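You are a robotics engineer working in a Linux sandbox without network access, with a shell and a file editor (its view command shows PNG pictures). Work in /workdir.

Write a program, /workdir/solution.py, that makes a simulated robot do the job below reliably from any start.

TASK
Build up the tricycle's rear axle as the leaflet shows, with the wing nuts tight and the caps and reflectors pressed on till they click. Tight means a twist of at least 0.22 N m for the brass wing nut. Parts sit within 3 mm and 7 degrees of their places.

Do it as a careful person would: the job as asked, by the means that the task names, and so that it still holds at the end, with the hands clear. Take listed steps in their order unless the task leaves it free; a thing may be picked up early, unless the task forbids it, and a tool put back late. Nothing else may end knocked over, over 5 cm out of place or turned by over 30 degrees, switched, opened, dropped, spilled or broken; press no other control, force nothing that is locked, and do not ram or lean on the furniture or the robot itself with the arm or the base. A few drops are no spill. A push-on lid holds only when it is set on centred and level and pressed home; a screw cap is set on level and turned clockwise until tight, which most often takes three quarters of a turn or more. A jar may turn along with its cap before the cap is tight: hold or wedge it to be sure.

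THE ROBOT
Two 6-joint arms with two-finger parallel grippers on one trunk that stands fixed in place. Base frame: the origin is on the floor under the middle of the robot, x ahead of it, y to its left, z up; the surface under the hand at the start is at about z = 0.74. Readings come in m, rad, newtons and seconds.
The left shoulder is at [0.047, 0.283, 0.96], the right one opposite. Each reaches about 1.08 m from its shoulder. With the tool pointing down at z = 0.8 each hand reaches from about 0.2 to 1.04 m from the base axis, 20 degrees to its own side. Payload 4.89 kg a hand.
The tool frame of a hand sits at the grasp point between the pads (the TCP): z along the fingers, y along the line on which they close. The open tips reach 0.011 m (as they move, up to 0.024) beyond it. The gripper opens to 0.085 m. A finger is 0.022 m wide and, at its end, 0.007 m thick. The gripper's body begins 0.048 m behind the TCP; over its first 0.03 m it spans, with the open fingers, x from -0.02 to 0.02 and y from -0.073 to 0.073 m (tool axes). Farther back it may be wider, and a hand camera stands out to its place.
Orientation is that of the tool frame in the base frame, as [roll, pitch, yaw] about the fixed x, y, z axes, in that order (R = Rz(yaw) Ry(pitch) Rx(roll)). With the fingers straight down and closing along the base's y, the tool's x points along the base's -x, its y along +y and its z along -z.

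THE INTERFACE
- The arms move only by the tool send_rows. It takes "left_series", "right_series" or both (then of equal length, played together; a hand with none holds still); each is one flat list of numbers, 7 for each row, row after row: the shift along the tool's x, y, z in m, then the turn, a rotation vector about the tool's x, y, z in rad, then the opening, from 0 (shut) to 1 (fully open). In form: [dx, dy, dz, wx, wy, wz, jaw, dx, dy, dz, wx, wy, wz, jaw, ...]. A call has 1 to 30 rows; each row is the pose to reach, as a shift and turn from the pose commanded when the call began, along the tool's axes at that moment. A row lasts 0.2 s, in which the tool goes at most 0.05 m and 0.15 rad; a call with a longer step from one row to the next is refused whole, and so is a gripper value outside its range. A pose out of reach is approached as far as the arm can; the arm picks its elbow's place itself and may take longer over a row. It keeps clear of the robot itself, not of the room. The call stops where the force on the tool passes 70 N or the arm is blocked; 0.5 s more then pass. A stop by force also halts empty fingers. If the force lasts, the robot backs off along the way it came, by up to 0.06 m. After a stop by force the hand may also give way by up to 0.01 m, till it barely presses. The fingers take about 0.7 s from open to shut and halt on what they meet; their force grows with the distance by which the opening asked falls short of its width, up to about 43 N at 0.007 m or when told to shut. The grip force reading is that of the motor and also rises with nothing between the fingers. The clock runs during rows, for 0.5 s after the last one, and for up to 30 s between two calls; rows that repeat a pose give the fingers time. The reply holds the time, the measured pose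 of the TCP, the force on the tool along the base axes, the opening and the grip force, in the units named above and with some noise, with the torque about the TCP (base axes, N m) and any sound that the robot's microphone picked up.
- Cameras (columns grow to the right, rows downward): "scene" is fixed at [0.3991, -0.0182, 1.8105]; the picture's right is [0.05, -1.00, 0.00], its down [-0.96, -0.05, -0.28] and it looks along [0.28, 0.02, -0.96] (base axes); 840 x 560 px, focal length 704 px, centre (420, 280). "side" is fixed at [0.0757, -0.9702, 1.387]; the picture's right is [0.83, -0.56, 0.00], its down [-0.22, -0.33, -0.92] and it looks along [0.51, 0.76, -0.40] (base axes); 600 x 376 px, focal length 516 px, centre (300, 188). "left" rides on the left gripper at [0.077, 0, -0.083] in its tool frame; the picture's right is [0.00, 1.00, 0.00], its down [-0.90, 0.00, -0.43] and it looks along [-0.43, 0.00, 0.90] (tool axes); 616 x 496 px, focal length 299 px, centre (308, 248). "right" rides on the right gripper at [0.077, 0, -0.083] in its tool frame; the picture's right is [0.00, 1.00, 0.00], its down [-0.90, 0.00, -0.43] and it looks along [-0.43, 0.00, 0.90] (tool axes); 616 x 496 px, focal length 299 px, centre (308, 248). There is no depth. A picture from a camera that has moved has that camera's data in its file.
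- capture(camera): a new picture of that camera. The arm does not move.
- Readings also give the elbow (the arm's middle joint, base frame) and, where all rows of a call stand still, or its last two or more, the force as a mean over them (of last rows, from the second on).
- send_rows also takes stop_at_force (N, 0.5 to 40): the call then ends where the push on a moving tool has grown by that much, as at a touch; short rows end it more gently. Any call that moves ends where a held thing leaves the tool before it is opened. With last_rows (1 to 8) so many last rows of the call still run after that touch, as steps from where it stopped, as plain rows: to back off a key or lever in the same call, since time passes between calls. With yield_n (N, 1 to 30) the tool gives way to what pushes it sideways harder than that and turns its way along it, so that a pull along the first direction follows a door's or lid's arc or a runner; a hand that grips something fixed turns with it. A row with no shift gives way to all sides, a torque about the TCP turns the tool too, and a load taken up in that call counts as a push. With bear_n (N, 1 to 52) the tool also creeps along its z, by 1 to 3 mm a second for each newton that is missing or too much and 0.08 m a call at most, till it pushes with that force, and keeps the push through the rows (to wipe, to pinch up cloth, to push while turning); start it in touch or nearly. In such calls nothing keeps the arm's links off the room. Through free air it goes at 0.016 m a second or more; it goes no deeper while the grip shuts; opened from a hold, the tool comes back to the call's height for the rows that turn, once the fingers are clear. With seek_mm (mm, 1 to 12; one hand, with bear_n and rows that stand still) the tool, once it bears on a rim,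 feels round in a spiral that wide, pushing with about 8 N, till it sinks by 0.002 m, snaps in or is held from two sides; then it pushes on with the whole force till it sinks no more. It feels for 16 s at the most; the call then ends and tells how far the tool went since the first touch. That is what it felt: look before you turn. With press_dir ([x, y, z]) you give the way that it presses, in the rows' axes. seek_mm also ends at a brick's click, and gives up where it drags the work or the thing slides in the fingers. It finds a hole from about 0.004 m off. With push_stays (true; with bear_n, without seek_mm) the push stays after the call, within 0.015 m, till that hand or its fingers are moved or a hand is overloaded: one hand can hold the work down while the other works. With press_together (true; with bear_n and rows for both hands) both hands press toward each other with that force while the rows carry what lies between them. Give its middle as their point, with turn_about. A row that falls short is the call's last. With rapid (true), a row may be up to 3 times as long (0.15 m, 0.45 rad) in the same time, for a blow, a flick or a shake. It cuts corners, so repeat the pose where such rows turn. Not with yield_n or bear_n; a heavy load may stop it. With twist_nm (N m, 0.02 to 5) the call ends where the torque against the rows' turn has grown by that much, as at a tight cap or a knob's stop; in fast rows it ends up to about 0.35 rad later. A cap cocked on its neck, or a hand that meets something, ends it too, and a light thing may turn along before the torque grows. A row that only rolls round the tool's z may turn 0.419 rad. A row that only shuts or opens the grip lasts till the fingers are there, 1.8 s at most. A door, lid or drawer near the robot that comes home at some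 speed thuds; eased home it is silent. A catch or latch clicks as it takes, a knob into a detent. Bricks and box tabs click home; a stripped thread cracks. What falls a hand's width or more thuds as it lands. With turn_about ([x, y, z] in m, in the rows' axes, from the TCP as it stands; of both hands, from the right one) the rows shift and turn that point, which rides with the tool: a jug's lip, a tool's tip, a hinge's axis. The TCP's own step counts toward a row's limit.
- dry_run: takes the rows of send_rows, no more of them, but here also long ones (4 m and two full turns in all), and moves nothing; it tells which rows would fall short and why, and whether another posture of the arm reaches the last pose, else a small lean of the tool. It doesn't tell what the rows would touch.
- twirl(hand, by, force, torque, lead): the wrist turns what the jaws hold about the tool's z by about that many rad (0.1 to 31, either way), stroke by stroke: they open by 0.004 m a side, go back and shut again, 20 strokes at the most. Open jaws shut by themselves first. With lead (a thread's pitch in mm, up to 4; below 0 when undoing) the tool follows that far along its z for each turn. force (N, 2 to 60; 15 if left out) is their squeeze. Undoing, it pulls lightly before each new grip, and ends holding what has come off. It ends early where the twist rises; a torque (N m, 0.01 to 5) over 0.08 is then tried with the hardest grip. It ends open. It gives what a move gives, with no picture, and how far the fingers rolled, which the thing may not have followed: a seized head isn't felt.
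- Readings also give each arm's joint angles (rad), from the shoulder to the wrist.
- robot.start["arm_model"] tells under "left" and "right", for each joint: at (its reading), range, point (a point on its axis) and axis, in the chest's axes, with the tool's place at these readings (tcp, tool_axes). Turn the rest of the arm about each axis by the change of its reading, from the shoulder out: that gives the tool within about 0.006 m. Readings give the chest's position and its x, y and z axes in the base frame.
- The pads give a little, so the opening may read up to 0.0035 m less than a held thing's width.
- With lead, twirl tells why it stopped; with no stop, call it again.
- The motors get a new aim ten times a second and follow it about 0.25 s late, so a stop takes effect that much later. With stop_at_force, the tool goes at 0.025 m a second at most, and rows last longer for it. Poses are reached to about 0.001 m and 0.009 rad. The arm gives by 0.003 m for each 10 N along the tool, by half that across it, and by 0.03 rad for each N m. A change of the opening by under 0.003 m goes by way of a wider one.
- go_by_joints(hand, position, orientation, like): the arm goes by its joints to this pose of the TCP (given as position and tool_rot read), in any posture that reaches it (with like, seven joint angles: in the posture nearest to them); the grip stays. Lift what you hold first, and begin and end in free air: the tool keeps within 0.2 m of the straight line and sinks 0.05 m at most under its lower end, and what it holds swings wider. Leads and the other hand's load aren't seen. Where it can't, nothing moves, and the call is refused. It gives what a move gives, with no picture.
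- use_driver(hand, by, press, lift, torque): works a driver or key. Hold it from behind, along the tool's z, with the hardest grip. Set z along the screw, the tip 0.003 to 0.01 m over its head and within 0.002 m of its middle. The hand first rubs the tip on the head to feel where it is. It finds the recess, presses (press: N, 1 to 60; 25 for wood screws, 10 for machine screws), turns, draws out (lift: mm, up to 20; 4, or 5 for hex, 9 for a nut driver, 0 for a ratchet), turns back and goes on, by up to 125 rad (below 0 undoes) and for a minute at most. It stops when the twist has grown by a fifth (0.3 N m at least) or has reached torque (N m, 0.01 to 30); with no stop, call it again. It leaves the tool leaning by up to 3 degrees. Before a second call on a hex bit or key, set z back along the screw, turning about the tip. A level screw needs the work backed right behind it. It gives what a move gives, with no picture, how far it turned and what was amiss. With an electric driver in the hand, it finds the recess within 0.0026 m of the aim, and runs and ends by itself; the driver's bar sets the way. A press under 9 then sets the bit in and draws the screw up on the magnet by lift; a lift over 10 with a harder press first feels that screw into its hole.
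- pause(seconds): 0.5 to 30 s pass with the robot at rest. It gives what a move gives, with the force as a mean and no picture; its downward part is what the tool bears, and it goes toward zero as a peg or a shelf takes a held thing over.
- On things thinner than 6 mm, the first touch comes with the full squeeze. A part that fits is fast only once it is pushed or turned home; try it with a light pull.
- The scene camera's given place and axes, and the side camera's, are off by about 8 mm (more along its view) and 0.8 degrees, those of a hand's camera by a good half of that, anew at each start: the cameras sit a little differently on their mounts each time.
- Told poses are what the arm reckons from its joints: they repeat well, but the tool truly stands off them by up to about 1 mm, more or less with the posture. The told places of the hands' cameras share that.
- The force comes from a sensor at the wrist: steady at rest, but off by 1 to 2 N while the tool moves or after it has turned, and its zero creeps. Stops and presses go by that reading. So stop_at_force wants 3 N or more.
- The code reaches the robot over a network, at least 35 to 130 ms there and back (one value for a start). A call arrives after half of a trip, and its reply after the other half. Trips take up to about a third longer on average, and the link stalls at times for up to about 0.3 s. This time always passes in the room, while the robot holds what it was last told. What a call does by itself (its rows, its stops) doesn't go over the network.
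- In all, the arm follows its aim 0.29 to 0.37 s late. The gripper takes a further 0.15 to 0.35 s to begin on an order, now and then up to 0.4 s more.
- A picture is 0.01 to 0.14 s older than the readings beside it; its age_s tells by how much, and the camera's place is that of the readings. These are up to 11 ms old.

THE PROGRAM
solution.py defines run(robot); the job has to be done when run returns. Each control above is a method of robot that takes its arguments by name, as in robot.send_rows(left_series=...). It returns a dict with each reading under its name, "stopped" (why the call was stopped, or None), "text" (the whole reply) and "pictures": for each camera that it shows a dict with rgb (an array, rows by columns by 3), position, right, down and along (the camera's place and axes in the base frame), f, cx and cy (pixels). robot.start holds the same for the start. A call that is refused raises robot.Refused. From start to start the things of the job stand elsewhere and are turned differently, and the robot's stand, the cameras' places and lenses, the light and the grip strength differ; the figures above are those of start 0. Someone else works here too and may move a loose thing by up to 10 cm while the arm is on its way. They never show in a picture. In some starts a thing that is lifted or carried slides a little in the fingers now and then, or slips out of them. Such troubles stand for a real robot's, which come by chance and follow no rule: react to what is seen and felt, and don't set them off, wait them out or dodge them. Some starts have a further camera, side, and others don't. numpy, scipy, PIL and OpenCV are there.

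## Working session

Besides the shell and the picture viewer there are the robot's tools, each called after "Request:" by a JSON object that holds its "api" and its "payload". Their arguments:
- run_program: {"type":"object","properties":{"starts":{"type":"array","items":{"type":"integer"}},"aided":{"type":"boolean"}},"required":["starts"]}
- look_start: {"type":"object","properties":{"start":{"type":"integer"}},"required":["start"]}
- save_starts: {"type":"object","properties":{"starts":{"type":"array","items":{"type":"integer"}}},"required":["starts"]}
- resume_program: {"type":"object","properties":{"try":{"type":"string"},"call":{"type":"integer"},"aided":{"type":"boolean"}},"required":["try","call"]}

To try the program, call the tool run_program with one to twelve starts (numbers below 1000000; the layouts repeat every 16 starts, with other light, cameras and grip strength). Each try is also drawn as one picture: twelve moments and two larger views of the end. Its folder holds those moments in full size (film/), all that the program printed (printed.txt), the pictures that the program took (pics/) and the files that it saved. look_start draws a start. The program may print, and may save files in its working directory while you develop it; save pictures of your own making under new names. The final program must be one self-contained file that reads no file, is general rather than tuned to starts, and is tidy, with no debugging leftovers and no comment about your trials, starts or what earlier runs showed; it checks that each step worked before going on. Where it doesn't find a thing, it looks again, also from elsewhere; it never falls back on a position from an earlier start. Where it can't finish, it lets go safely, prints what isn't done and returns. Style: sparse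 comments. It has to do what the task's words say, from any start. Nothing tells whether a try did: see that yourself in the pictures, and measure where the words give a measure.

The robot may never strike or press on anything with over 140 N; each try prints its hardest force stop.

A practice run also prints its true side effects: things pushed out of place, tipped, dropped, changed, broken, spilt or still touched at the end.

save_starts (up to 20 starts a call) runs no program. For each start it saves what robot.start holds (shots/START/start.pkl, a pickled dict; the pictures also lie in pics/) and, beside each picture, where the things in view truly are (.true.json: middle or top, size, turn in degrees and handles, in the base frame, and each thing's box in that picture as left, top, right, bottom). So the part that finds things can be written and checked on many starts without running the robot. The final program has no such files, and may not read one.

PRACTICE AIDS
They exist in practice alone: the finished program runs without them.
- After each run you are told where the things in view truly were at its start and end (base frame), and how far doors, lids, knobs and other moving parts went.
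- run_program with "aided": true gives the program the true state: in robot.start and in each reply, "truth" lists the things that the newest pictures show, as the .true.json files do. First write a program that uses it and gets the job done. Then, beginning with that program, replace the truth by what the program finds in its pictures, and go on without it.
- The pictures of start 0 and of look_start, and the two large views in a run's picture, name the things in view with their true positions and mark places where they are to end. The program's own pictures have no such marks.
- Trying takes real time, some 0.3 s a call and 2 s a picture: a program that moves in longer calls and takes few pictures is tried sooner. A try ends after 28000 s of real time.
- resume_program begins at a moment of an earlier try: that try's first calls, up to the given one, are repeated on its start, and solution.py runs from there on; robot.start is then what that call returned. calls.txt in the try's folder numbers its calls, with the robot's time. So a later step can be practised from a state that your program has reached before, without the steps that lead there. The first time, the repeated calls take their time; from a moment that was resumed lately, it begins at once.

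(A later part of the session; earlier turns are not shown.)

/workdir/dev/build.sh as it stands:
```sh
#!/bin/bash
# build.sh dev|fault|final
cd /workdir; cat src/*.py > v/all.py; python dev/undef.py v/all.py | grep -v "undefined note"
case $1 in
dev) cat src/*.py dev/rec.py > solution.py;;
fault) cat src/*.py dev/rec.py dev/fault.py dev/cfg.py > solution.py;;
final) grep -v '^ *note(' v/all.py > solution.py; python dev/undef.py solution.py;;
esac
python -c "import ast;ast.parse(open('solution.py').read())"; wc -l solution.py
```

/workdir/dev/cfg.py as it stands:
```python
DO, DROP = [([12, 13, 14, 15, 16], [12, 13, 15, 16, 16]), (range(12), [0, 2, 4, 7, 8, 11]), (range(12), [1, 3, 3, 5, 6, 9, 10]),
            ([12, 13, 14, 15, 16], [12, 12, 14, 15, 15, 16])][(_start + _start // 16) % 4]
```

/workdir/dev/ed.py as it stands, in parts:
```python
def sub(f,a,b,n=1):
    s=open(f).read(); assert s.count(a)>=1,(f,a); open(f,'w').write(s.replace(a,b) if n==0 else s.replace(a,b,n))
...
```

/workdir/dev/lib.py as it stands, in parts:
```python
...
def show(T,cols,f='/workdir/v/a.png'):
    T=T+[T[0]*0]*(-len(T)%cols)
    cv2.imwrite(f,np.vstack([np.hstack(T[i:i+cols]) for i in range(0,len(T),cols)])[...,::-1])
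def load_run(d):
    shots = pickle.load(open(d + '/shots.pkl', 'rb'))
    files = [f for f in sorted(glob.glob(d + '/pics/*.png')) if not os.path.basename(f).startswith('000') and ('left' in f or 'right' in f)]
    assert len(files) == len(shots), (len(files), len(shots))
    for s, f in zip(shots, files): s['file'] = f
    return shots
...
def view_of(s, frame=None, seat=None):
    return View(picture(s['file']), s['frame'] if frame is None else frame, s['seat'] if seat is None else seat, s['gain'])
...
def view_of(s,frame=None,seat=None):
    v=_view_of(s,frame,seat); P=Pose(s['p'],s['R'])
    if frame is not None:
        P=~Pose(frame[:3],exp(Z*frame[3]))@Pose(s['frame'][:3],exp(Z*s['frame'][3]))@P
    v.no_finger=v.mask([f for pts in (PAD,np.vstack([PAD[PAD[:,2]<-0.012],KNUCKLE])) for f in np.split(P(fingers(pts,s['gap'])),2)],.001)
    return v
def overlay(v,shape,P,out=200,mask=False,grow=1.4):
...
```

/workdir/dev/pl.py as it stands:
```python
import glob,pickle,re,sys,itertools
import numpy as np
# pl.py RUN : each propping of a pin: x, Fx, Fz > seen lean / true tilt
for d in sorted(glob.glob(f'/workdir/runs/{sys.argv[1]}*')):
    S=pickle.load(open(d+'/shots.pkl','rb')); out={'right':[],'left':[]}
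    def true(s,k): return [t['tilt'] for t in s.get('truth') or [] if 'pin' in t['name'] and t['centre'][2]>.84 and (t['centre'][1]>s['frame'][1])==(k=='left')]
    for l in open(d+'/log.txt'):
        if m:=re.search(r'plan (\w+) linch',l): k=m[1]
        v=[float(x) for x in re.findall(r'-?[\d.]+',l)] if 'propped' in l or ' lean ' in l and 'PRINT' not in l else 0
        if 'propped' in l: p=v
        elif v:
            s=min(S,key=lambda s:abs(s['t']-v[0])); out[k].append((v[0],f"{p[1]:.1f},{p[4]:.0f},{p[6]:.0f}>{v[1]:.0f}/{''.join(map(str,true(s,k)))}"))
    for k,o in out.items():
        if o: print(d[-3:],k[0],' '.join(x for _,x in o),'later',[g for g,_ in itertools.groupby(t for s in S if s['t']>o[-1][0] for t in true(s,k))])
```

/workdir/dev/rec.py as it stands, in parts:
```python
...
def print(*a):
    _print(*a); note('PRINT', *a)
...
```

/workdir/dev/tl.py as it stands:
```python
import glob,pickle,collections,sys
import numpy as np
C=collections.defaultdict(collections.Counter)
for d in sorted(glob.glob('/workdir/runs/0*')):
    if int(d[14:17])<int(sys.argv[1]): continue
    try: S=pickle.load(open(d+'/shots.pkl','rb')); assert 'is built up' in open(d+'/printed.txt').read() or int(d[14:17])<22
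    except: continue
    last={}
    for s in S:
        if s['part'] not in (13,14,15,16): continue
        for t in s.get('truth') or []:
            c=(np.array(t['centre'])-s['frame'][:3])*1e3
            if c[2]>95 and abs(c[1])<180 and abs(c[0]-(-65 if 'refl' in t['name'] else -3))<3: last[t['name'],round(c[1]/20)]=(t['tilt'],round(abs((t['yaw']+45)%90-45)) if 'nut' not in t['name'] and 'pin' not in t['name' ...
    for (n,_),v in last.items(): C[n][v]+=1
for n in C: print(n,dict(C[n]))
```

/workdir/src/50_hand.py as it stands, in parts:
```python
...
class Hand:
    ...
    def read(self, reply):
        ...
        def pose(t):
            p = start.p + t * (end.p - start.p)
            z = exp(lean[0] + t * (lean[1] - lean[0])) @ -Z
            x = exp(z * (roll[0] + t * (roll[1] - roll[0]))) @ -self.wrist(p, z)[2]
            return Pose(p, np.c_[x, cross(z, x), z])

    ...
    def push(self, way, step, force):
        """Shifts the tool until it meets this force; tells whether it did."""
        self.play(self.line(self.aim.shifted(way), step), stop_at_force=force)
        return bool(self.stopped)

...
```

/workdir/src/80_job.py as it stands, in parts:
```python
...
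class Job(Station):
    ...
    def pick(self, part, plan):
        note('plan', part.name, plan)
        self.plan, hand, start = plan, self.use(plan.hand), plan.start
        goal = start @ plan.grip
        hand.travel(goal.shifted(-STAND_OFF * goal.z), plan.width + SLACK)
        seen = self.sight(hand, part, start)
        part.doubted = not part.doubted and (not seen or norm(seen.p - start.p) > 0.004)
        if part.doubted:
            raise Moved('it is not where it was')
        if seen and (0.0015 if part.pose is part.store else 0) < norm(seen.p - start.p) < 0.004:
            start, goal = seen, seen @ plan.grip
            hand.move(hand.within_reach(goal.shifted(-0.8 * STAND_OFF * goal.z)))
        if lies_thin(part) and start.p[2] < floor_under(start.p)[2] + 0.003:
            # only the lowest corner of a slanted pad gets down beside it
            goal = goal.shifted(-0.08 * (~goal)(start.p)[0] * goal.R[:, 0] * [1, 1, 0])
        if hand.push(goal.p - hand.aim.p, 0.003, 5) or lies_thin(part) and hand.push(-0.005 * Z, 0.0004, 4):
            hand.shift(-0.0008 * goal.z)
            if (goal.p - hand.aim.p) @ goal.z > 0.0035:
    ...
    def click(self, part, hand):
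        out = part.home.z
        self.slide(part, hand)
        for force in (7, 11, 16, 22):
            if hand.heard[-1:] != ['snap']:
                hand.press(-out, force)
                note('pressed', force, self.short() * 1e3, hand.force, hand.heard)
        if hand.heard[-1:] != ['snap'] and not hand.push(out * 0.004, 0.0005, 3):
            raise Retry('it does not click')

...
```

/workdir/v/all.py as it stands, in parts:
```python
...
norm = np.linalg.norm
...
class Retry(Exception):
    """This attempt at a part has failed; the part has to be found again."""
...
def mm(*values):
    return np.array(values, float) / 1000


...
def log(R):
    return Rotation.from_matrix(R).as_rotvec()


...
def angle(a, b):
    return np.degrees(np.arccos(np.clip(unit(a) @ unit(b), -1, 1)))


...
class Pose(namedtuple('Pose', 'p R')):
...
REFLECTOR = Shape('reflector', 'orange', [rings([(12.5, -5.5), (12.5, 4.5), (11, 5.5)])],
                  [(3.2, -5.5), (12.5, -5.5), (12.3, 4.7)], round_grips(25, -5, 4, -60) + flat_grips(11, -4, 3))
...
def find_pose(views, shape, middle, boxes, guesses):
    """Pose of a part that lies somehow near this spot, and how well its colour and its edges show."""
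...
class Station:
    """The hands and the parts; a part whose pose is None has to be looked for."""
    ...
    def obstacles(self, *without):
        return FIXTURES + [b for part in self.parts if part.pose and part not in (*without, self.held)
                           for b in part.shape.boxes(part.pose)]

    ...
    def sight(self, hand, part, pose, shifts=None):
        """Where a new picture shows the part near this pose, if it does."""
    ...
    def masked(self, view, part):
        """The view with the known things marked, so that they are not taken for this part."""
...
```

View /workdir/v/a.png

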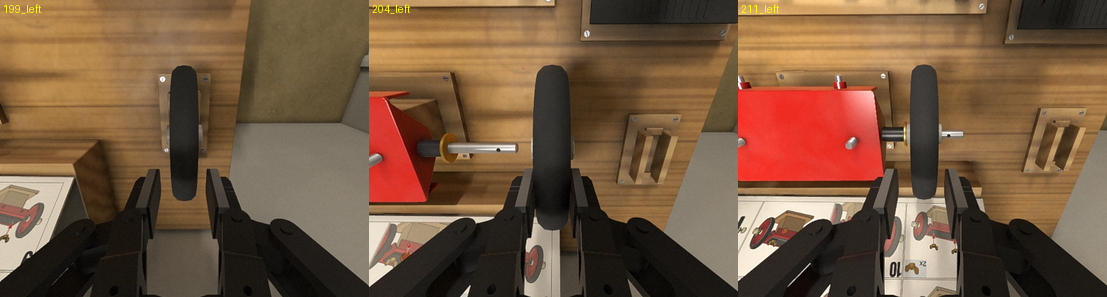

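```bash
cd /workdir && cp v/final_candidate.py v/final_047.py && rm -rf src_v3 && cp -r src src_v3 && dev/build.sh dev
```

```text
unknown attrs {'Refused', 'x', '_replace', 'send_rows', 'capture', 'stop'}
unused {'__matmul__', '__invert__', '__call__', '__init__'}
1781 solution.py
```

Request:
{"api": "run_program", "payload": {"starts": [281,283,285,286,288,289,290,291,292,294,298,300], "aided": true}}

```text
start 281: the program ran to its end; ended at 1161 s after 518 calls; force stops 0; side effects: none; picture: runs/048_start281/film.png
truly, at the start (base frame, m): axle spacer middle [0.643, 0.18, 0.757], turned 0.0 degrees; axle washer middle [0.643, 0.23, 0.763], turned 0.0 degrees; axle washer middle [0.643, 0.27, 0.763], turned 0.0 degrees; repainted wheel middle [0.85, 0.49, 0.82], turned 0.0 degrees; linch pin middle [0.7, -0.135, 0.772], turned -90.0 degrees; axle spacer middle [0.643, 0.1, 0.757], turned 0.0 degrees; axle washer middle [0.643, 0.05, 0.763], turned 0.0 degrees; axle washer middle [0.643, 0.01, 0.763], turned 0.0 degrees; repainted wheel middle [0.85, -0.21, 0.82], turned 0.0 degrees; linch pin middle [0.7, -0.235, 0.772], turned -90.0 degrees; rubber tread middle [0.66, 0.465, 0.764], turned -90.0 degrees; axle cap middle [0.643, 0.319, 0.762], turned 0.0 degrees; tail reflector middle [0.642, -0.13, 0.761], turned -90.0 degrees; brass wing nut middle [0.649, -0.091, 0.75], turned -3.0 degrees; axle cap middle [0.643, -0.04, 0.762], turned 0.0 degrees; tail reflector middle [0.642, -0.24, 0.761], turned -90.0 degrees
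truly, at the end (base frame, m): axle spacer middle [0.797, 0.237, 0.84], turned 0.0 degrees; axle washer middle [0.797, 0.25, 0.84], turned 0.0 degrees; axle washer middle [0.797, 0.29, 0.84], turned 0.0 degrees; repainted wheel middle [0.797, 0.27, 0.839], turned 0.0 degrees; linch pin middle [0.797, 0.298, 0.846], turned -89.0 degrees; axle spacer middle [0.797, 0.043, 0.84], turned 0.0 degrees; axle washer middle [0.797, 0.029, 0.84], turned 0.0 degrees; axle washer middle [0.797, -0.011, 0.84], turned 0.0 degrees; repainted wheel middle [0.797, 0.009, 0.839], turned 0.0 degrees; linch pin middle [0.797, -0.018, 0.846], turned -90.0 degrees; rubber tread middle [0.796, 0.139, 0.861], turned -90.0 degrees; axle cap middle [0.797, 0.313, 0.84], turned 0.0 degrees; tail reflector middle [0.735, 0.188, 0.842], turned 90.0 degrees; brass wing nut middle [0.797, 0.082, 0.875], turned 72.0 degrees; axle cap middle [0.797, -0.033, 0.84], turned 0.0 degrees; tail reflector middle [0.735, 0.092, 0.842], turned -90.0 degrees
right washer: the part has slipped in the right hand
right wing nut: the part has slipped in the right hand
left reflector: it does not click
left reflector: it is not where it was
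The rear axle is built up.

start 283: the program ran to its end; ended at 848 s after 367 calls; force stops 0; side effects: none; picture: runs/048_start283/film.png
truly, at the start (base frame, m): axle spacer middle [0.643, 0.13, 0.757], turned 0.0 degrees; axle washer middle [0.643, 0.18, 0.763], turned 0.0 degrees; axle washer middle [0.643, 0.22, 0.763], turned 0.0 degrees; repainted wheel middle [0.85, 0.44, 0.82], turned 0.0 degrees; linch pin middle [0.7, -0.185, 0.772], turned -90.0 degrees; axle spacer middle [0.643, 0.05, 0.757], turned 0.0 degrees; axle washer middle [0.643, 0.0, 0.763], turned 0.0 degrees; axle washer middle [0.643, -0.04, 0.763], turned 0.0 degrees; repainted wheel middle [0.85, -0.26, 0.82], turned 0.0 degrees; linch pin middle [0.7, -0.285, 0.772], turned -90.0 degrees; rubber tread middle [0.66, 0.415, 0.764], turned -90.0 degrees; axle cap middle [0.643, 0.269, 0.762], turned 0.0 degrees; tail reflector middle [0.642, -0.18, 0.761], turned -90.0 degrees; brass wing nut middle [0.818, -0.335, 0.751], turned -60.0 degrees; axle cap middle [0.643, -0.09, 0.762], turned 0.0 degrees; tail reflector middle [0.642, -0.29, 0.761], turned -90.0 degrees
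truly, at the end (base frame, m): axle spacer middle [0.797, 0.187, 0.84], turned 0.0 degrees; axle washer middle [0.797, 0.2, 0.84], turned 0.0 degrees; axle washer middle [0.797, 0.24, 0.84], turned 0.0 degrees; repainted wheel middle [0.797, 0.22, 0.84], turned 0.0 degrees; linch pin middle [0.797, 0.248, 0.846], turned -90.0 degrees; axle spacer middle [0.797, -0.007, 0.84], turned 0.0 degrees; axle washer middle [0.797, -0.021, 0.84], turned 0.0 degrees; axle washer middle [0.797, -0.061, 0.84], turned 0.0 degrees; repainted wheel middle [0.797, -0.041, 0.84], turned 0.0 degrees; linch pin middle [0.797, -0.068, 0.846], turned -90.0 degrees; rubber tread middle [0.796, 0.089, 0.861], turned -90.0 degrees; axle cap middle [0.797, 0.263, 0.84], turned 0.0 degrees; tail reflector middle [0.735, 0.138, 0.842], turned -90.0 degrees; brass wing nut middle [0.797, 0.148, 0.875], turned 16.0 degrees; axle cap middle [0.797, -0.083, 0.84], turned 0.0 degrees; tail reflector middle [0.735, 0.042, 0.842], turned -90.0 degrees
The rear axle is built up.

start 285: the program ran to its end; ended at 1130 s after 600 calls; force stops 0; side effects: none; picture: runs/048_start285/film.png
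truly, at the start (base frame, m): axle spacer middle [0.643, 0.08, 0.757], turned 0.0 degrees; axle washer middle [0.643, 0.13, 0.763], turned 0.0 degrees; axle washer middle [0.643, 0.17, 0.763], turned 0.0 degrees; repainted wheel middle [0.85, 0.39, 0.82], turned 0.0 degrees; linch pin middle [0.7, -0.235, 0.772], turned -90.0 degrees; axle spacer middle [0.643, 0.0, 0.757], turned 0.0 degrees; axle washer middle [0.643, -0.05, 0.763], turned 0.0 degrees; axle washer middle [0.643, -0.09, 0.763], turned 0.0 degrees; repainted wheel middle [0.85, -0.31, 0.82], turned 0.0 degrees; linch pin middle [0.7, -0.335, 0.772], turned -90.0 degrees; rubber tread middle [0.66, 0.365, 0.764], turned -90.0 degrees; axle cap middle [0.643, 0.219, 0.762], turned 0.0 degrees; tail reflector middle [0.642, -0.23, 0.761], turned -90.0 degrees; brass wing nut middle [0.752, -0.086, 0.751], turned 81.0 degrees; axle cap middle [0.643, -0.14, 0.762], turned 0.0 degrees; tail reflector middle [0.642, -0.34, 0.761], turned -90.0 degrees
truly, at the end (base frame, m): axle spacer middle [0.797, 0.137, 0.84], turned 0.0 degrees; axle washer middle [0.797, 0.15, 0.84], turned 0.0 degrees; axle washer middle [0.797, 0.19, 0.84], turned 0.0 degrees; repainted wheel middle [0.797, 0.17, 0.84], turned 0.0 degrees; linch pin middle [0.797, 0.197, 0.846], turned -90.0 degrees; axle spacer middle [0.797, -0.057, 0.84], turned 0.0 degrees; axle washer middle [0.797, -0.071, 0.84], turned 0.0 degrees; axle washer middle [0.797, -0.111, 0.84], turned 0.0 degrees; repainted wheel middle [0.797, -0.091, 0.839], turned 0.0 degrees; linch pin middle [0.797, -0.118, 0.846], turned -90.0 degrees; rubber tread middle [0.796, 0.04, 0.861], turned -90.0 degrees; axle cap middle [0.797, 0.213, 0.84], turned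 0.0 degrees; tail reflector middle [0.735, 0.088, 0.842], turned -90.0 degrees; brass wing nut middle [0.797, -0.018, 0.875], turned -118.0 degrees; axle cap middle [0.797, -0.133, 0.84], turned 0.0 degrees; tail reflector middle [0.735, -0.008, 0.842], turned -90.0 degrees
left wing nut: it is not where it was
The rear axle is built up.

start 286: the program ran to its end; ended at 1104 s after 482 calls; force stops 0; side effects: none; picture: runs/048_start286/film.png
truly, at the start (base frame, m): axle spacer middle [0.693, 0.13, 0.757], turned 0.0 degrees; axle washer middle [0.693, 0.18, 0.763], turned 0.0 degrees; axle washer middle [0.693, 0.22, 0.763], turned 0.0 degrees; repainted wheel middle [0.9, 0.44, 0.82], turned 0.0 degrees; linch pin middle [0.75, -0.185, 0.772], turned -90.0 degrees; axle spacer middle [0.693, 0.05, 0.757], turned 0.0 degrees; axle washer middle [0.693, 0.0, 0.763], turned 0.0 degrees; axle washer middle [0.693, -0.04, 0.763], turned 0.0 degrees; repainted wheel middle [0.9, -0.26, 0.82], turned 0.0 degrees; linch pin middle [0.75, -0.285, 0.772], turned -90.0 degrees; rubber tread middle [0.71, 0.415, 0.764], turned -90.0 degrees; axle cap middle [0.693, 0.27, 0.762], turned 0.0 degrees; tail reflector middle [0.692, -0.18, 0.761], turned -90.0 degrees; brass wing nut middle [0.787, -0.107, 0.751], turned -7.0 degrees; axle cap middle [0.693, -0.09, 0.762], turned 0.0 degrees; tail reflector middle [0.692, -0.29, 0.761], turned -90.0 degrees
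truly, at the end (base frame, m): axle spacer middle [0.847, 0.187, 0.84], turned 0.0 degrees; axle washer middle [0.847, 0.2, 0.84], turned 0.0 degrees; axle washer middle [0.847, 0.241, 0.84], turned 0.0 degrees; repainted wheel middle [0.847, 0.22, 0.84], turned 0.0 degrees; linch pin middle [0.847, 0.248, 0.846], turned -90.0 degrees; axle spacer middle [0.847, -0.007, 0.84], turned 0.0 degrees; axle washer middle [0.847, -0.02, 0.84], turned 0.0 degrees; axle washer middle [0.847, -0.061, 0.84], turned 0.0 degrees; repainted wheel middle [0.847, -0.041, 0.839], turned 0.0 degrees; linch pin middle [0.847, -0.068, 0.846], turned -90.0 degrees; rubber tread middle [0.847, 0.09, 0.861], turned -90.0 degrees; axle cap middle [0.847, 0.263, 0.84], turned 0.0 degrees; tail reflector middle [0.785, 0.138, 0.842], turned -90.0 degrees; brass wing nut middle [0.847, 0.148, 0.875], turned 125.0 degrees; axle cap middle [0.847, -0.083, 0.84], turned 0.0 degrees; tail reflector middle [0.785, 0.042, 0.842], turned -90.0 degrees
right washer: the part has slipped in the right hand
right washer: the fingers have missed it
right cap: it is not where it was
The rear axle is built up.

start 288: the program ran to its end; ended at 868 s after 392 calls; force stops 0; side effects: none; picture: runs/048_start288/film.png
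truly, at the start (base frame, m): axle spacer middle [0.643, 0.08, 0.757], turned 0.0 degrees; axle washer middle [0.643, 0.13, 0.763], turned 0.0 degrees; axle washer middle [0.643, 0.17, 0.763], turned 0.0 degrees; repainted wheel middle [0.85, 0.39, 0.82], turned 0.0 degrees; linch pin middle [0.7, -0.235, 0.772], turned -90.0 degrees; axle spacer middle [0.643, 0.0, 0.757], turned 0.0 degrees; axle washer middle [0.643, -0.05, 0.763], turned 0.0 degrees; axle washer middle [0.643, -0.09, 0.763], turned 0.0 degrees; repainted wheel middle [0.85, -0.31, 0.82], turned 0.0 degrees; linch pin middle [0.7, -0.335, 0.772], turned -90.0 degrees; rubber tread middle [0.66, 0.365, 0.764], turned -90.0 degrees; axle cap middle [0.643, 0.219, 0.762], turned 0.0 degrees; tail reflector middle [0.642, -0.23, 0.761], turned -90.0 degrees; brass wing nut middle [0.821, -0.148, 0.751], turned 147.0 degrees; axle cap middle [0.643, -0.14, 0.762], turned 0.0 degrees; tail reflector middle [0.642, -0.34, 0.761], turned -90.0 degrees
truly, at the end (base frame, m): axle spacer middle [0.797, 0.137, 0.84], turned 0.0 degrees; axle washer middle [0.797, 0.15, 0.84], turned 0.0 degrees; axle washer middle [0.797, 0.19, 0.84], turned 0.0 degrees; repainted wheel middle [0.797, 0.17, 0.839], turned 0.0 degrees; linch pin middle [0.797, 0.198, 0.846], turned -90.0 degrees; axle spacer middle [0.797, -0.057, 0.84], turned 0.0 degrees; axle washer middle [0.797, -0.071, 0.84], turned 0.0 degrees; axle washer middle [0.797, -0.111, 0.84], turned 0.0 degrees; repainted wheel middle [0.797, -0.091, 0.84], turned 0.0 degrees; linch pin middle [0.797, -0.118, 0.846], turned -90.0 degrees; rubber tread middle [0.797, 0.039, 0.861], turned -90.0 degrees; axle cap middle [0.797, 0.213, 0.84], turned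 0.0 degrees; tail reflector middle [0.735, 0.088, 0.842], turned -90.0 degrees; brass wing nut middle [0.797, 0.098, 0.875], turned -62.0 degrees; axle cap middle [0.797, -0.133, 0.84], turned 0.0 degrees; tail reflector middle [0.735, -0.008, 0.842], turned -90.0 degrees
The rear axle is built up.

start 289: the program ran to its end; ended at 902 s after 395 calls; force stops 0; side effects: none; picture: runs/048_start289/film.png
truly, at the start (base frame, m): axle spacer middle [0.643, 0.03, 0.757], turned 0.0 degrees; axle washer middle [0.643, 0.08, 0.763], turned 0.0 degrees; axle washer middle [0.643, 0.12, 0.763], turned 0.0 degrees; repainted wheel middle [0.85, 0.34, 0.82], turned 0.0 degrees; linch pin middle [0.7, -0.285, 0.772], turned -90.0 degrees; axle spacer middle [0.643, -0.05, 0.757], turned 0.0 degrees; axle washer middle [0.643, -0.1, 0.763], turned 0.0 degrees; axle washer middle [0.643, -0.14, 0.763], turned 0.0 degrees; repainted wheel middle [0.85, -0.36, 0.82], turned 0.0 degrees; linch pin middle [0.7, -0.385, 0.772], turned -90.0 degrees; rubber tread middle [0.66, 0.315, 0.764], turned -90.0 degrees; axle cap middle [0.643, 0.17, 0.762], turned 0.0 degrees; tail reflector middle [0.642, -0.28, 0.761], turned -90.0 degrees; brass wing nut middle [0.819, -0.165, 0.751], turned -175.0 degrees; axle cap middle [0.643, -0.19, 0.762], turned 0.0 degrees; tail reflector middle [0.642, -0.39, 0.761], turned -90.0 degrees
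truly, at the end (base frame, m): axle spacer middle [0.797, 0.087, 0.84], turned 0.0 degrees; axle washer middle [0.797, 0.1, 0.84], turned 0.0 degrees; axle washer middle [0.797, 0.141, 0.84], turned 0.0 degrees; repainted wheel middle [0.797, 0.12, 0.84], turned 0.0 degrees; linch pin middle [0.797, 0.147, 0.846], turned -90.0 degrees; axle spacer middle [0.797, -0.107, 0.84], turned 0.0 degrees; axle washer middle [0.797, -0.12, 0.84], turned 0.0 degrees; axle washer middle [0.797, -0.161, 0.84], turned 0.0 degrees; repainted wheel middle [0.797, -0.14, 0.84], turned 0.0 degrees; linch pin middle [0.797, -0.168, 0.846], turned -91.0 degrees; rubber tread middle [0.797, -0.009, 0.861], turned -91.0 degrees; axle cap middle [0.797, 0.163, 0.84], turned 0.0 degrees; tail reflector middle [0.735, 0.038, 0.842], turned -90.0 degrees; brass wing nut middle [0.797, 0.048, 0.875], turned -105.0 degrees; axle cap middle [0.797, -0.183, 0.84], turned 0.0 degrees; tail reflector middle [0.735, -0.058, 0.842], turned -90.0 degrees
The rear axle is built up.

start 290: the program ran to its end; ended at 1354 s after 599 calls; force stops 0; side effects: none; picture: runs/048_start290/film.png
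truly, at the start (base frame, m): axle spacer middle [0.643, 0.08, 0.757], turned 0.0 degrees; axle washer middle [0.643, 0.13, 0.763], turned 0.0 degrees; axle washer middle [0.643, 0.17, 0.763], turned 0.0 degrees; repainted wheel middle [0.85, 0.39, 0.82], turned 0.0 degrees; linch pin middle [0.7, -0.235, 0.772], turned -90.0 degrees; axle spacer middle [0.643, 0.0, 0.757], turned 0.0 degrees; axle washer middle [0.643, -0.05, 0.763], turned 0.0 degrees; axle washer middle [0.643, -0.09, 0.763], turned 0.0 degrees; repainted wheel middle [0.85, -0.31, 0.82], turned 0.0 degrees; linch pin middle [0.7, -0.335, 0.772], turned -90.0 degrees; rubber tread middle [0.66, 0.365, 0.764], turned -90.0 degrees; axle cap middle [0.643, 0.219, 0.762], turned 0.0 degrees; tail reflector middle [0.642, -0.23, 0.761], turned -90.0 degrees; brass wing nut middle [0.978, -0.221, 0.751], turned 31.0 degrees; axle cap middle [0.643, -0.14, 0.762], turned 0.0 degrees; tail reflector middle [0.642, -0.34, 0.761], turned -90.0 degrees
truly, at the end (base frame, m): axle spacer middle [0.797, 0.137, 0.84], turned 0.0 degrees; axle washer middle [0.797, 0.15, 0.84], turned 0.0 degrees; axle washer middle [0.797, 0.19, 0.84], turned 0.0 degrees; repainted wheel middle [0.797, 0.17, 0.84], turned 0.0 degrees; linch pin middle [0.797, 0.198, 0.846], turned -90.0 degrees; axle spacer middle [0.797, -0.057, 0.84], turned 0.0 degrees; axle washer middle [0.797, -0.071, 0.84], turned 0.0 degrees; axle washer middle [0.797, -0.111, 0.84], turned -180.0 degrees; repainted wheel middle [0.797, -0.091, 0.84], turned 0.0 degrees; linch pin middle [0.797, -0.118, 0.846], turned 60.0 degrees; rubber tread middle [0.797, 0.039, 0.861], turned -90.0 degrees; axle cap middle [0.797, 0.213, 0.84], turned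 0.0 degrees; tail reflector middle [0.735, 0.088, 0.842], turned -90.0 degrees; brass wing nut middle [0.797, -0.018, 0.875], turned 148.0 degrees; axle cap middle [0.797, -0.133, 0.84], turned 0.0 degrees; tail reflector middle [0.735, -0.008, 0.842], turned -90.0 degrees
left washer: the part has slipped in the left hand
right washer: the part has slipped in the right hand
right washer: the fingers have missed it
right washer: the part has slipped in the right hand
right linch pin: the part has slipped in the right hand
right linch pin: the fingers have missed it
The rear axle is built up.

start 291: the program ran to its end; ended at 1252 s after 530 calls; force stops 0; side effects: none; picture: runs/048_start291/film.png
truly, at the start (base frame, m): axle spacer middle [0.743, 0.18, 0.757], turned 0.0 degrees; axle washer middle [0.743, 0.23, 0.763], turned 0.0 degrees; axle washer middle [0.743, 0.27, 0.763], turned 0.0 degrees; repainted wheel middle [0.95, 0.49, 0.82], turned 0.0 degrees; linch pin middle [0.8, -0.135, 0.772], turned -90.0 degrees; axle spacer middle [0.743, 0.1, 0.757], turned 0.0 degrees; axle washer middle [0.743, 0.05, 0.763], turned 0.0 degrees; axle washer middle [0.743, 0.01, 0.763], turned 0.0 degrees; repainted wheel middle [0.95, -0.21, 0.82], turned 0.0 degrees; linch pin middle [0.8, -0.235, 0.772], turned -90.0 degrees; rubber tread middle [0.76, 0.465, 0.764], turned -90.0 degrees; axle cap middle [0.743, 0.32, 0.762], turned 0.0 degrees; tail reflector middle [0.742, -0.13, 0.761], turned -90.0 degrees; brass wing nut middle [0.819, -0.004, 0.751], turned -106.0 degrees; axle cap middle [0.743, -0.04, 0.762], turned 0.0 degrees; tail reflector middle [0.742, -0.24, 0.761], turned -90.0 degrees
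truly, at the end (base frame, m): axle spacer middle [0.897, 0.237, 0.84], turned 0.0 degrees; axle washer middle [0.897, 0.25, 0.84], turned 0.0 degrees; axle washer middle [0.897, 0.292, 0.84], turned 0.0 degrees; repainted wheel middle [0.897, 0.271, 0.84], turned 0.0 degrees; linch pin middle [0.897, 0.298, 0.846], turned -90.0 degrees; axle spacer middle [0.897, 0.043, 0.84], turned 0.0 degrees; axle washer middle [0.897, 0.03, 0.84], turned 0.0 degrees; axle washer middle [0.897, -0.011, 0.84], turned 0.0 degrees; repainted wheel middle [0.897, 0.01, 0.84], turned 0.0 degrees; linch pin middle [0.897, -0.018, 0.846], turned -90.0 degrees; rubber tread middle [0.897, 0.14, 0.861], turned -90.0 degrees; axle cap middle [0.897, 0.313, 0.84], turned 0.0 degrees; tail reflector middle [0.835, 0.188, 0.842], turned 90.0 degrees; brass wing nut middle [0.897, 0.082, 0.875], turned 92.0 degrees; axle cap middle [0.897, -0.033, 0.84], turned 0.0 degrees; tail reflector middle [0.835, 0.092, 0.842], turned -90.0 degrees
right spacer: the part has slipped in the right hand
tread: the part has slipped in the left hand
tread: the part has slipped in the left hand
left reflector: the part has slipped in the left hand
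The rear axle is built up.

start 292: the program ran to its end; ended at 956 s after 411 calls; force stops 0; side effects: none; picture: runs/048_start292/film.png
truly, at the start (base frame, m): axle spacer middle [0.693, 0.18, 0.757], turned 0.0 degrees; axle washer middle [0.693, 0.23, 0.763], turned 0.0 degrees; axle washer middle [0.693, 0.27, 0.763], turned 0.0 degrees; repainted wheel middle [0.9, 0.49, 0.82], turned 0.0 degrees; linch pin middle [0.75, -0.135, 0.772], turned -90.0 degrees; axle spacer middle [0.693, 0.1, 0.757], turned 0.0 degrees; axle washer middle [0.693, 0.05, 0.763], turned 0.0 degrees; axle washer middle [0.693, 0.01, 0.763], turned 0.0 degrees; repainted wheel middle [0.9, -0.21, 0.82], turned 0.0 degrees; linch pin middle [0.75, -0.235, 0.772], turned -90.0 degrees; rubber tread middle [0.71, 0.465, 0.764], turned -90.0 degrees; axle cap middle [0.693, 0.319, 0.762], turned 0.0 degrees; tail reflector middle [0.692, -0.13, 0.761], turned -90.0 degrees; brass wing nut middle [0.636, -0.164, 0.747], turned 103.0 degrees; axle cap middle [0.693, -0.04, 0.762], turned 0.0 degrees; tail reflector middle [0.692, -0.24, 0.761], turned -90.0 degrees
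truly, at the end (base frame, m): axle spacer middle [0.847, 0.237, 0.84], turned 0.0 degrees; axle washer middle [0.847, 0.25, 0.84], turned 0.0 degrees; axle washer middle [0.847, 0.29, 0.84], turned 0.0 degrees; repainted wheel middle [0.847, 0.27, 0.839], turned 0.0 degrees; linch pin middle [0.847, 0.297, 0.846], turned -90.0 degrees; axle spacer middle [0.847, 0.043, 0.84], turned 0.0 degrees; axle washer middle [0.847, 0.029, 0.84], turned 0.0 degrees; axle washer middle [0.847, -0.012, 0.84], turned 0.0 degrees; repainted wheel middle [0.847, 0.009, 0.84], turned 0.0 degrees; linch pin middle [0.847, -0.018, 0.846], turned -90.0 degrees; rubber tread middle [0.847, 0.139, 0.861], turned -90.0 degrees; axle cap middle [0.847, 0.313, 0.84], turned 0.0 degrees; tail reflector middle [0.785, 0.188, 0.842], turned -90.0 degrees; brass wing nut middle [0.847, 0.082, 0.875], turned -169.0 degrees; axle cap middle [0.847, -0.033, 0.84], turned 0.0 degrees; tail reflector middle [0.785, 0.092, 0.842], turned -90.0 degrees
The rear axle is built up.

start 294: the program ran to its end; ended at 926 s after 394 calls; force stops 0; side effects: none; picture: runs/048_start294/film.png
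truly, at the start (base frame, m): axle spacer middle [0.643, 0.08, 0.757], turned 0.0 degrees; axle washer middle [0.643, 0.13, 0.763], turned 0.0 degrees; axle washer middle [0.643, 0.17, 0.763], turned 0.0 degrees; repainted wheel middle [0.85, 0.39, 0.82], turned 0.0 degrees; linch pin middle [0.7, -0.235, 0.772], turned -90.0 degrees; axle spacer middle [0.643, 0.0, 0.757], turned 0.0 degrees; axle washer middle [0.643, -0.05, 0.763], turned 0.0 degrees; axle washer middle [0.643, -0.09, 0.763], turned 0.0 degrees; repainted wheel middle [0.85, -0.31, 0.82], turned 0.0 degrees; linch pin middle [0.7, -0.335, 0.772], turned -90.0 degrees; rubber tread middle [0.66, 0.365, 0.764], turned -90.0 degrees; axle cap middle [0.643, 0.219, 0.762], turned 0.0 degrees; tail reflector middle [0.642, -0.23, 0.761], turned -90.0 degrees; brass wing nut middle [0.703, -0.174, 0.747], turned 175.0 degrees; axle cap middle [0.643, -0.14, 0.762], turned 0.0 degrees; tail reflector middle [0.642, -0.34, 0.761], turned -90.0 degrees
truly, at the end (base frame, m): axle spacer middle [0.797, 0.137, 0.84], turned 0.0 degrees; axle washer middle [0.797, 0.15, 0.84], turned 0.0 degrees; axle washer middle [0.797, 0.19, 0.84], turned 0.0 degrees; repainted wheel middle [0.797, 0.17, 0.839], turned 0.0 degrees; linch pin middle [0.797, 0.197, 0.846], turned -116.0 degrees; axle spacer middle [0.797, -0.057, 0.84], turned 0.0 degrees; axle washer middle [0.797, -0.071, 0.84], turned 0.0 degrees; axle washer middle [0.797, -0.111, 0.84], turned 0.0 degrees; repainted wheel middle [0.797, -0.091, 0.84], turned 0.0 degrees; linch pin middle [0.797, -0.118, 0.846], turned -90.0 degrees; rubber tread middle [0.797, 0.04, 0.861], turned -90.0 degrees; axle cap middle [0.797, 0.213, 0.84], turned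 0.0 degrees; tail reflector middle [0.735, 0.088, 0.842], turned -90.0 degrees; brass wing nut middle [0.797, -0.018, 0.875], turned -143.0 degrees; axle cap middle [0.797, -0.133, 0.84], turned 0.0 degrees; tail reflector middle [0.735, -0.008, 0.842], turned -90.0 degrees
The rear axle is built up.

start 298: the program ran to its end; ended at 1069 s after 466 calls; force stops 0; side effects: none; picture: runs/048_start298/film.png
truly, at the start (base frame, m): axle spacer middle [0.643, 0.08, 0.757], turned 0.0 degrees; axle washer middle [0.643, 0.13, 0.763], turned 0.0 degrees; axle washer middle [0.643, 0.17, 0.763], turned 0.0 degrees; repainted wheel middle [0.85, 0.39, 0.82], turned 0.0 degrees; linch pin middle [0.7, -0.235, 0.772], turned -90.0 degrees; axle spacer middle [0.643, 0.0, 0.757], turned 0.0 degrees; axle washer middle [0.643, -0.05, 0.763], turned 0.0 degrees; axle washer middle [0.643, -0.09, 0.763], turned 0.0 degrees; repainted wheel middle [0.85, -0.31, 0.82], turned 0.0 degrees; linch pin middle [0.7, -0.335, 0.772], turned -90.0 degrees; rubber tread middle [0.66, 0.365, 0.764], turned -90.0 degrees; axle cap middle [0.643, 0.219, 0.762], turned 0.0 degrees; tail reflector middle [0.642, -0.23, 0.761], turned -90.0 degrees; brass wing nut middle [0.954, -0.24, 0.751], turned -1.0 degrees; axle cap middle [0.643, -0.14, 0.762], turned 0.0 degrees; tail reflector middle [0.642, -0.34, 0.761], turned -90.0 degrees
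truly, at the end (base frame, m): axle spacer middle [0.797, 0.137, 0.84], turned 0.0 degrees; axle washer middle [0.797, 0.15, 0.84], turned 0.0 degrees; axle washer middle [0.797, 0.19, 0.84], turned 0.0 degrees; repainted wheel middle [0.797, 0.17, 0.84], turned 0.0 degrees; linch pin middle [0.797, 0.198, 0.846], turned -89.0 degrees; axle spacer middle [0.797, -0.057, 0.84], turned 0.0 degrees; axle washer middle [0.797, -0.071, 0.84], turned 0.0 degrees; axle washer middle [0.797, -0.111, 0.84], turned 0.0 degrees; repainted wheel middle [0.797, -0.091, 0.84], turned 0.0 degrees; linch pin middle [0.797, -0.118, 0.846], turned -90.0 degrees; rubber tread middle [0.796, 0.039, 0.861], turned -90.0 degrees; axle cap middle [0.797, 0.213, 0.84], turned 0.0 degrees; tail reflector middle [0.735, 0.088, 0.842], turned -90.0 degrees; brass wing nut middle [0.797, 0.098, 0.875], turned 48.0 degrees; axle cap middle [0.797, -0.133, 0.84], turned 0.0 degrees; tail reflector middle [0.735, -0.008, 0.842], turned -90.0 degrees
right spacer: the part has slipped in the right hand
right wing nut: the part has slipped in the right hand
The rear axle is built up.

start 300: the program ran to its end; ended at 1010 s after 456 calls; force stops 0; side effects: none; picture: runs/048_start300/film.png
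truly, at the start (base frame, m): axle spacer middle [0.643, 0.08, 0.757], turned 0.0 degrees; axle washer middle [0.643, 0.13, 0.763], turned 0.0 degrees; axle washer middle [0.643, 0.17, 0.763], turned 0.0 degrees; repainted wheel middle [0.85, 0.39, 0.82], turned 0.0 degrees; linch pin middle [0.7, -0.235, 0.772], turned -90.0 degrees; axle spacer middle [0.643, 0.0, 0.757], turned 0.0 degrees; axle washer middle [0.643, -0.05, 0.763], turned 0.0 degrees; axle washer middle [0.643, -0.09, 0.763], turned 0.0 degrees; repainted wheel middle [0.85, -0.31, 0.82], turned 0.0 degrees; linch pin middle [0.7, -0.335, 0.772], turned -90.0 degrees; rubber tread middle [0.66, 0.365, 0.764], turned -90.0 degrees; axle cap middle [0.643, 0.219, 0.762], turned 0.0 degrees; tail reflector middle [0.642, -0.23, 0.761], turned -90.0 degrees; brass wing nut middle [0.688, -0.402, 0.747], turned 3.0 degrees; axle cap middle [0.643, -0.14, 0.762], turned 0.0 degrees; tail reflector middle [0.642, -0.34, 0.761], turned -90.0 degrees
truly, at the end (base frame, m): axle spacer middle [0.797, 0.137, 0.84], turned 0.0 degrees; axle washer middle [0.797, 0.15, 0.84], turned 0.0 degrees; axle washer middle [0.797, 0.19, 0.84], turned 0.0 degrees; repainted wheel middle [0.797, 0.17, 0.839], turned 0.0 degrees; linch pin middle [0.797, 0.198, 0.846], turned -90.0 degrees; axle spacer middle [0.797, -0.057, 0.84], turned 0.0 degrees; axle washer middle [0.797, -0.071, 0.84], turned 0.0 degrees; axle washer middle [0.797, -0.111, 0.84], turned 0.0 degrees; repainted wheel middle [0.797, -0.091, 0.839], turned 0.0 degrees; linch pin middle [0.797, -0.118, 0.846], turned -90.0 degrees; rubber tread middle [0.797, 0.039, 0.861], turned -90.0 degrees; axle cap middle [0.797, 0.213, 0.84], turned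 0.0 degrees; tail reflector middle [0.735, 0.088, 0.842], turned -90.0 degrees; brass wing nut middle [0.797, -0.018, 0.875], turned 141.0 degrees; axle cap middle [0.797, -0.133, 0.84], turned 0.0 degrees; tail reflector middle [0.735, -0.008, 0.842], turned -90.0 degrees
right wing nut: the part has slipped in the right hand
left wheel: the part has slipped in the left hand
left wing nut: the part has slipped in the right hand
The rear axle is built up.
```

```bash
cd /workdir; python dev/pl.py 048 | awk '{printf "%s%s:%s ", $1,$2,$NF} NF>5{printf "(%d) ", NF-4}'; echo; python dev/tl.py 048; grep -n "left reflector\|pressed\|slid\|rim\|sought\|gripped\|lowered" runs/048_start281/log.txt | awk '$2>1000||$1~/:1[01][0-9][0-9]\./' | cut -c1-150 | tail -32
```

```text
281r:[3] 281l:[3] 283r:[3] 283l:[3] 285r:[3] 285l:[4] 286r:[4] 286l:[3] 288r:[3] 288l:[3] 289r:[3] 289l:[3] 290r:[3] (2) 290l:[3] 291r:[4] 291l:[3] 292r:[3] 292l:[3] 294r:[3] 294l:[4] 298r:[3] 298l:[3] 300r:[4] 300l:[4] 
axle spacer {(90, 0): 24}
axle washer {(90, 0): 53}
repainted wheel {(90, 0): 26}
linch pin {(3, 0): 18, (4, 0): 6}
rubber tread {(0, 0): 11, (0, 1): 1}
axle cap {(90, 0): 24}
brass wing nut {(0, 0): 12}
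tail reflector {(90, 0): 24}
145:1000.1 sight left reflector [-3.2  0.4  0. ] 0.5
146:1005.9 gripped [-0.9  0.4  0.2] 0.024 [ 0.1  0.1 -0.1]
147:1012.5 sight left reflector [0.  0.  2.8] 0.5
148:1017.7 slid [-1.8  0.2  0.5] [-1.3 -0.4  0.2] True
149:1018.9 slid [-1.8  0.2  0.6] [-2.2  0.1  0. ] True
150:1020.2 slid [-1.8  0.3  0.5] [-2.3 -0.9 -0.3] True
151:1023.9 pressed 7 1.67 [-3.1 -1.2  0. ] []
152:1027.7 pressed 11 1.855 [-1.6 -0.7 -0.3] []
153:1031.3 pressed 16 1.485 [-4.2 -1.7  0.2] []
154:1035.2 pressed 22 0.585 [-4.4  0.3  0.4] []
155:1037.8 PRINT left reflector: it does not click
156:1056.7 inspect left reflector [-68.8  47.7 102.7] [-41.2  42.7  97.8] 90 0.09905 0.6725
158:1068.3 inspect left reflector [-76.  60.  12.] [-73.9  58.3  11.7] 39.89 0.9297 0.8491
159:1068.3 plan left reflector 7.8 left w25 off [ 0.1  0.  18.8] tilt 25>75 turn 50 to [-65.  48. 102.]
160:1075.3 sight left reflector [ 2.8 -0.3  0. ] 0.15
161:1075.3 PRINT left reflector: it is not where it was
162:1084.8 inspect left reflector [-73.9  58.3  12.2] [-101.9  101.7    4.5] 0 0.9426 0.8354
163:1096.3 inspect left reflector [-101.9  101.7    4.5] [-102.5  101.8    5.2] 0 0.8927 0.7516
164:1096.3 plan left reflector 10.8 right w25 off [-7.6  0.  21.1] tilt 60>30 turn 180 to [-150.  -325.    20.5]
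165:1108.8 sight left reflector [ 0.8 -0.2  0. ] 0.88
166:1114.3 gripped [ 0.6 -0.  -0. ] 0.0248 [-0.2 -0.5 -0.3]
167:1127.3 lowered [0.3 0.1 0.5] True
168:1130.5 sight left reflector [1.5 3.1 0. ] 0.9
169:1130.5 plan left reflector 2.2 right w25 off [-3.5  0.  19.3] tilt 0>0 turn 0 to [-65.  48. 102.]
170:1133.3 sight left reflector [-0.2 -0.   0. ] 0.87
171:1138.9 gripped [-0.  -0.3 -0.2] 0.0245 [-0.4 -0.2  0. ]
172:1145.8 sight left reflector [ 0.  -0.   0.2] 0.78
173:1153.5 pressed 7 -0.7384 [-0.2  1.  -3.2] ['snap']
174:1156.7 sight left reflector [-0.1 -0.5  0. ] 0.84
```

```bash
cd /workdir && python - <<'E'
import sys; sys.path.insert(0,'dev')
from lib import *
S=load_run('runs/048_start281'); last=None
for s in S:
    T=[(tuple(np.round((np.array(t['centre'])-s['frame'][:3])*1e3)),t['tilt'],t['yaw']) for t in s.get('truth') or [] if 'refl' in t['name'] and t['centre'][1]-s['frame'][1]>-.33 and t['centre'][1]-s['frame'][1]<-.1]
    if T and (not last or T[0][1:]!=last[0][1:]): print(s['n'],round(s['t']),s['who'][:2],s['part'],T)
    last=T or last
I=[s for s in S if 995<s['t']<1015]
show([overlay(view_of(s),REFLECTOR,Pose(*s['expect']),400,grow=3) for s in I],3)
E
grep "PRINT\|plan.*nut" runs/048_start281/log.txt | cut -c1-150
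```

```text
0 6 ['calibrate', '_calibrate'] None [((np.float64(-151.0), np.float64(-269.0), np.float64(21.0)), 90, -90.0)]
73 795 ['views_of', 'inspect'] 14 [((np.float64(-161.0), np.float64(-270.0), np.float64(21.0)), 105, -94.0)]
102 1130 ['sight', 'set_down'] 16 [((np.float64(-150.0), np.float64(-322.0), np.float64(21.0)), 90, 91.0)]
  64.8 plan left wing nut 4.5 right w41 off [-0.  -0.  28.7] tilt 0>0 turn 0 to [-130. -325.    8.]
 206.4 PRINT right washer: the part has slipped in the right hand
 618.0 plan left wing nut 4.0 left w17 off [ 0.  0. 27.] tilt 0>0 turn 2 to [ -3.  58. 124.]
 765.1 plan right wing nut 6.7 right w41 off [-3.5 -0.  26.5] tilt 30>24 turn 55 to [-130.  -319.7   12. ]
 788.0 PRINT right wing nut: the part has slipped in the right hand
 819.9 plan right wing nut 3.0 right w17 off [ 0.  0. 25.] tilt 0>0 turn 2 to [ -3. -58. 124.]
1037.8 PRINT left reflector: it does not click
1075.3 PRINT left reflector: it is not where it was
1160.7 PRINT The rear axle is built up.
```

View /workdir/v/a.png

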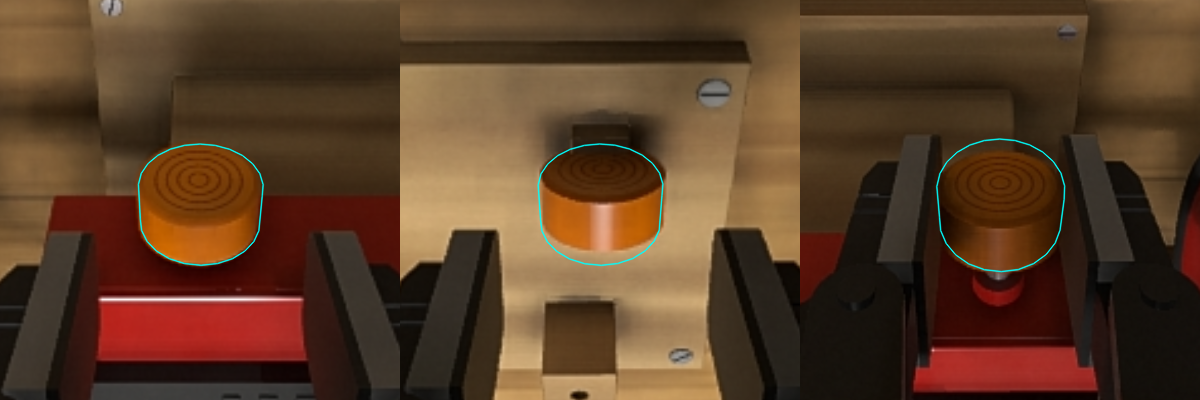

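```bash
cd /workdir && python - <<'E'
import glob,re,collections
import numpy as np
D=collections.defaultdict(list)
for f in sorted(glob.glob('runs/0*/log.txt')):
    if int(f[5:8]) not in (32,39,45,46,48): continue
    seen=set(); L=open(f).read().split('\n'); bad=False
    for i,l in enumerate(L):
        m=re.search(r'\d plan ((?:left |right )?)([a-z ]+?) \d',l)
        if m and 'nut' not in m[2] and 'sight' in L[i+1] and not any(('inspect' in x or 'lowered' in x or ' lean ' in x and m[2]=='linch pin' and m[1] in L[i-2]) for x in L[max(0,i-2):i]):
            v=[float(x) for x in re.findall(r'-?\d+\.?\d*',L[i+1])]
            D[m[2]].append((np.hypot(v[1],v[2]),v[4],f[5:17]))
for k,v in D.items():
    a=np.array([x[:2] for x in v]); print(k,len(v),np.percentile(a[:,0],[50,90,97]).round(1),np.percentile(a[:,1],[3,10,50]).round(2),[(round(x[0],1),x[1],x[2]) for x in v if x[0]>2 ])
E
```

```text
spacer 54 [0.3 0.6 0.7] [0.59 0.61 0.76] []
washer 216 [0.6 0.9 1. ] [0.56 0.6  0.74] []
wheel 108 [0.4 0.7 0.9] [0.73 0.76 0.81] []
linch pin 108 [0.5 1.3 1.4] [0.49 0.52 0.6 ] []
cap 108 [0.3 0.6 0.8] [0.51 0.58 0.68] []
tread 54 [0.3 0.5 0.6] [0.66 0.69 0.82] []
reflector 106 [0.7 1.2 1.5] [0.73 0.76 0.87] [(np.float64(3.6), 0.19, '032_start220'), (np.float64(3.8), 0.8, '032_start220'), (np.float64(3.2), 0.5, '048_start281')]
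```

```bash
cd /workdir && python - <<'E'
import sys; sys.path.insert(0,'dev')
from ed import *
f='src/80_job.py'
sub(f,"""        seen = self.sight(hand, part, start)
        part.doubted = not part.doubted and (not seen or norm(seen.p - start.p) > 0.004)
""","""        seen = self.sight(hand, part, start)
        least, most = mm(1.5, 2.5) if part.pose is part.store else mm(0, 4)
        part.doubted = not part.doubted and (not seen or norm(seen.p - start.p) > most)
""")
sub(f,"if seen and (0.0015 if part.pose is part.store else 0) < norm(seen.p - start.p) < 0.004:","if seen and least < norm(seen.p - start.p) < most:")
sub(f,"not hand.push(out * 0.004, 0.0005, 3):\n            raise Retry('it does not click')","not hand.push(out * 0.007, 0.0005, 3):\n            raise Retry('it does not click')")
from lib import *
S=load_run('runs/048_start281')
I=[s for s in S if 790<s['t']<820]
print([(s['n'],s['who'][1]) for s in I])
st=Station(None); part=st.parts[16]
for p,q in zip(st.parts,S[I[-1]['n']+1]['poses']): p.pose=q and Pose(*q)
part.pose=None
for k in (0,len(I)-3):
    V=[st.masked(view_of(s),part) for s in I[k:k+3]]
    f=find_pose(V,REFLECTOR,part.store.p,st.obstacles(),[part.store]); print(f.pose.p*1e3,f.pose.z,angle(f.pose.z,Z),f[1:])
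E
cat dev/fault.py dev/cfg.py
```

```text
[(73, 'inspect'), (74, 'inspect'), (75, 'inspect'), (76, 'inspect'), (77, 'inspect'), (78, 'inspect')]
[-160.49 -269.71   21.59] [-0.97 -0.   -0.26] 105.18488077304566 (np.float64(0.927318411880293), np.float64(0.8583225582188034))
[-160.56 -269.7    21.58] [-0.96  0.   -0.27] 105.55464060161577 (np.float64(0.9217670917355747), np.float64(0.8544048752954483))

import os
_start = int(os.getcwd().split('start')[1]); _rng = np.random.default_rng(_start); _dropped = {}
_persist, _pick = Job.persist, Job.pick
def _only(self, step, part):
    if self.parts.index(part) not in DO and step.__name__ == 'mount': return
    try:
        _persist(self, step, part)
    except (GiveUp, Retry) as e:
        print('FAILED', part.name, e); self.put_back(); part.skip = True
        if not part.pose: part.pose = Pose(mm(0, 2000, 0), DOWN)
Job.persist = _only

def _dropping(self, part, plan):
    _pick(self, part, plan)
    i = self.parts.index(part)
    if _dropped.get(i, 0) < DROP.count(i) and not part.sits(plan.start):
        _dropped[i] = _dropped.get(i, 0) + 1; h = plan.hand
        goal = plan.end @ plan.grip
        poses = h.route(h.within_reach(goal.shifted(part.home.z * (part.run + .014) if part.sits(plan.end) else LIFT * Z)), h.gap, np.array(h.obstacles()))
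        k = int(_rng.integers(0, min(10, len(poses) - 5))); poses = poses[:k + 5]
        h.load, load = None, h.load
        h.play(poses, [0] * k + [plan.width + .014] * 5); note('DROP', part.name, h.pose.p * 1e3)
        h.move(h.within_reach(h.aim.shifted(.04 * Z)), .045); h.load = load
        h.set_opening(0)
Job.pick = _dropping
DO, DROP = [([12, 13, 14, 15, 16], [12, 13, 15, 16, 16]), (range(12), [0, 2, 4, 7, 8, 11]), (range(12), [1, 3, 3, 5, 6, 9, 10]),
            ([12, 13, 14, 15, 16], [12, 12, 14, 15, 15, 16])][(_start + _start // 16) % 4]
```

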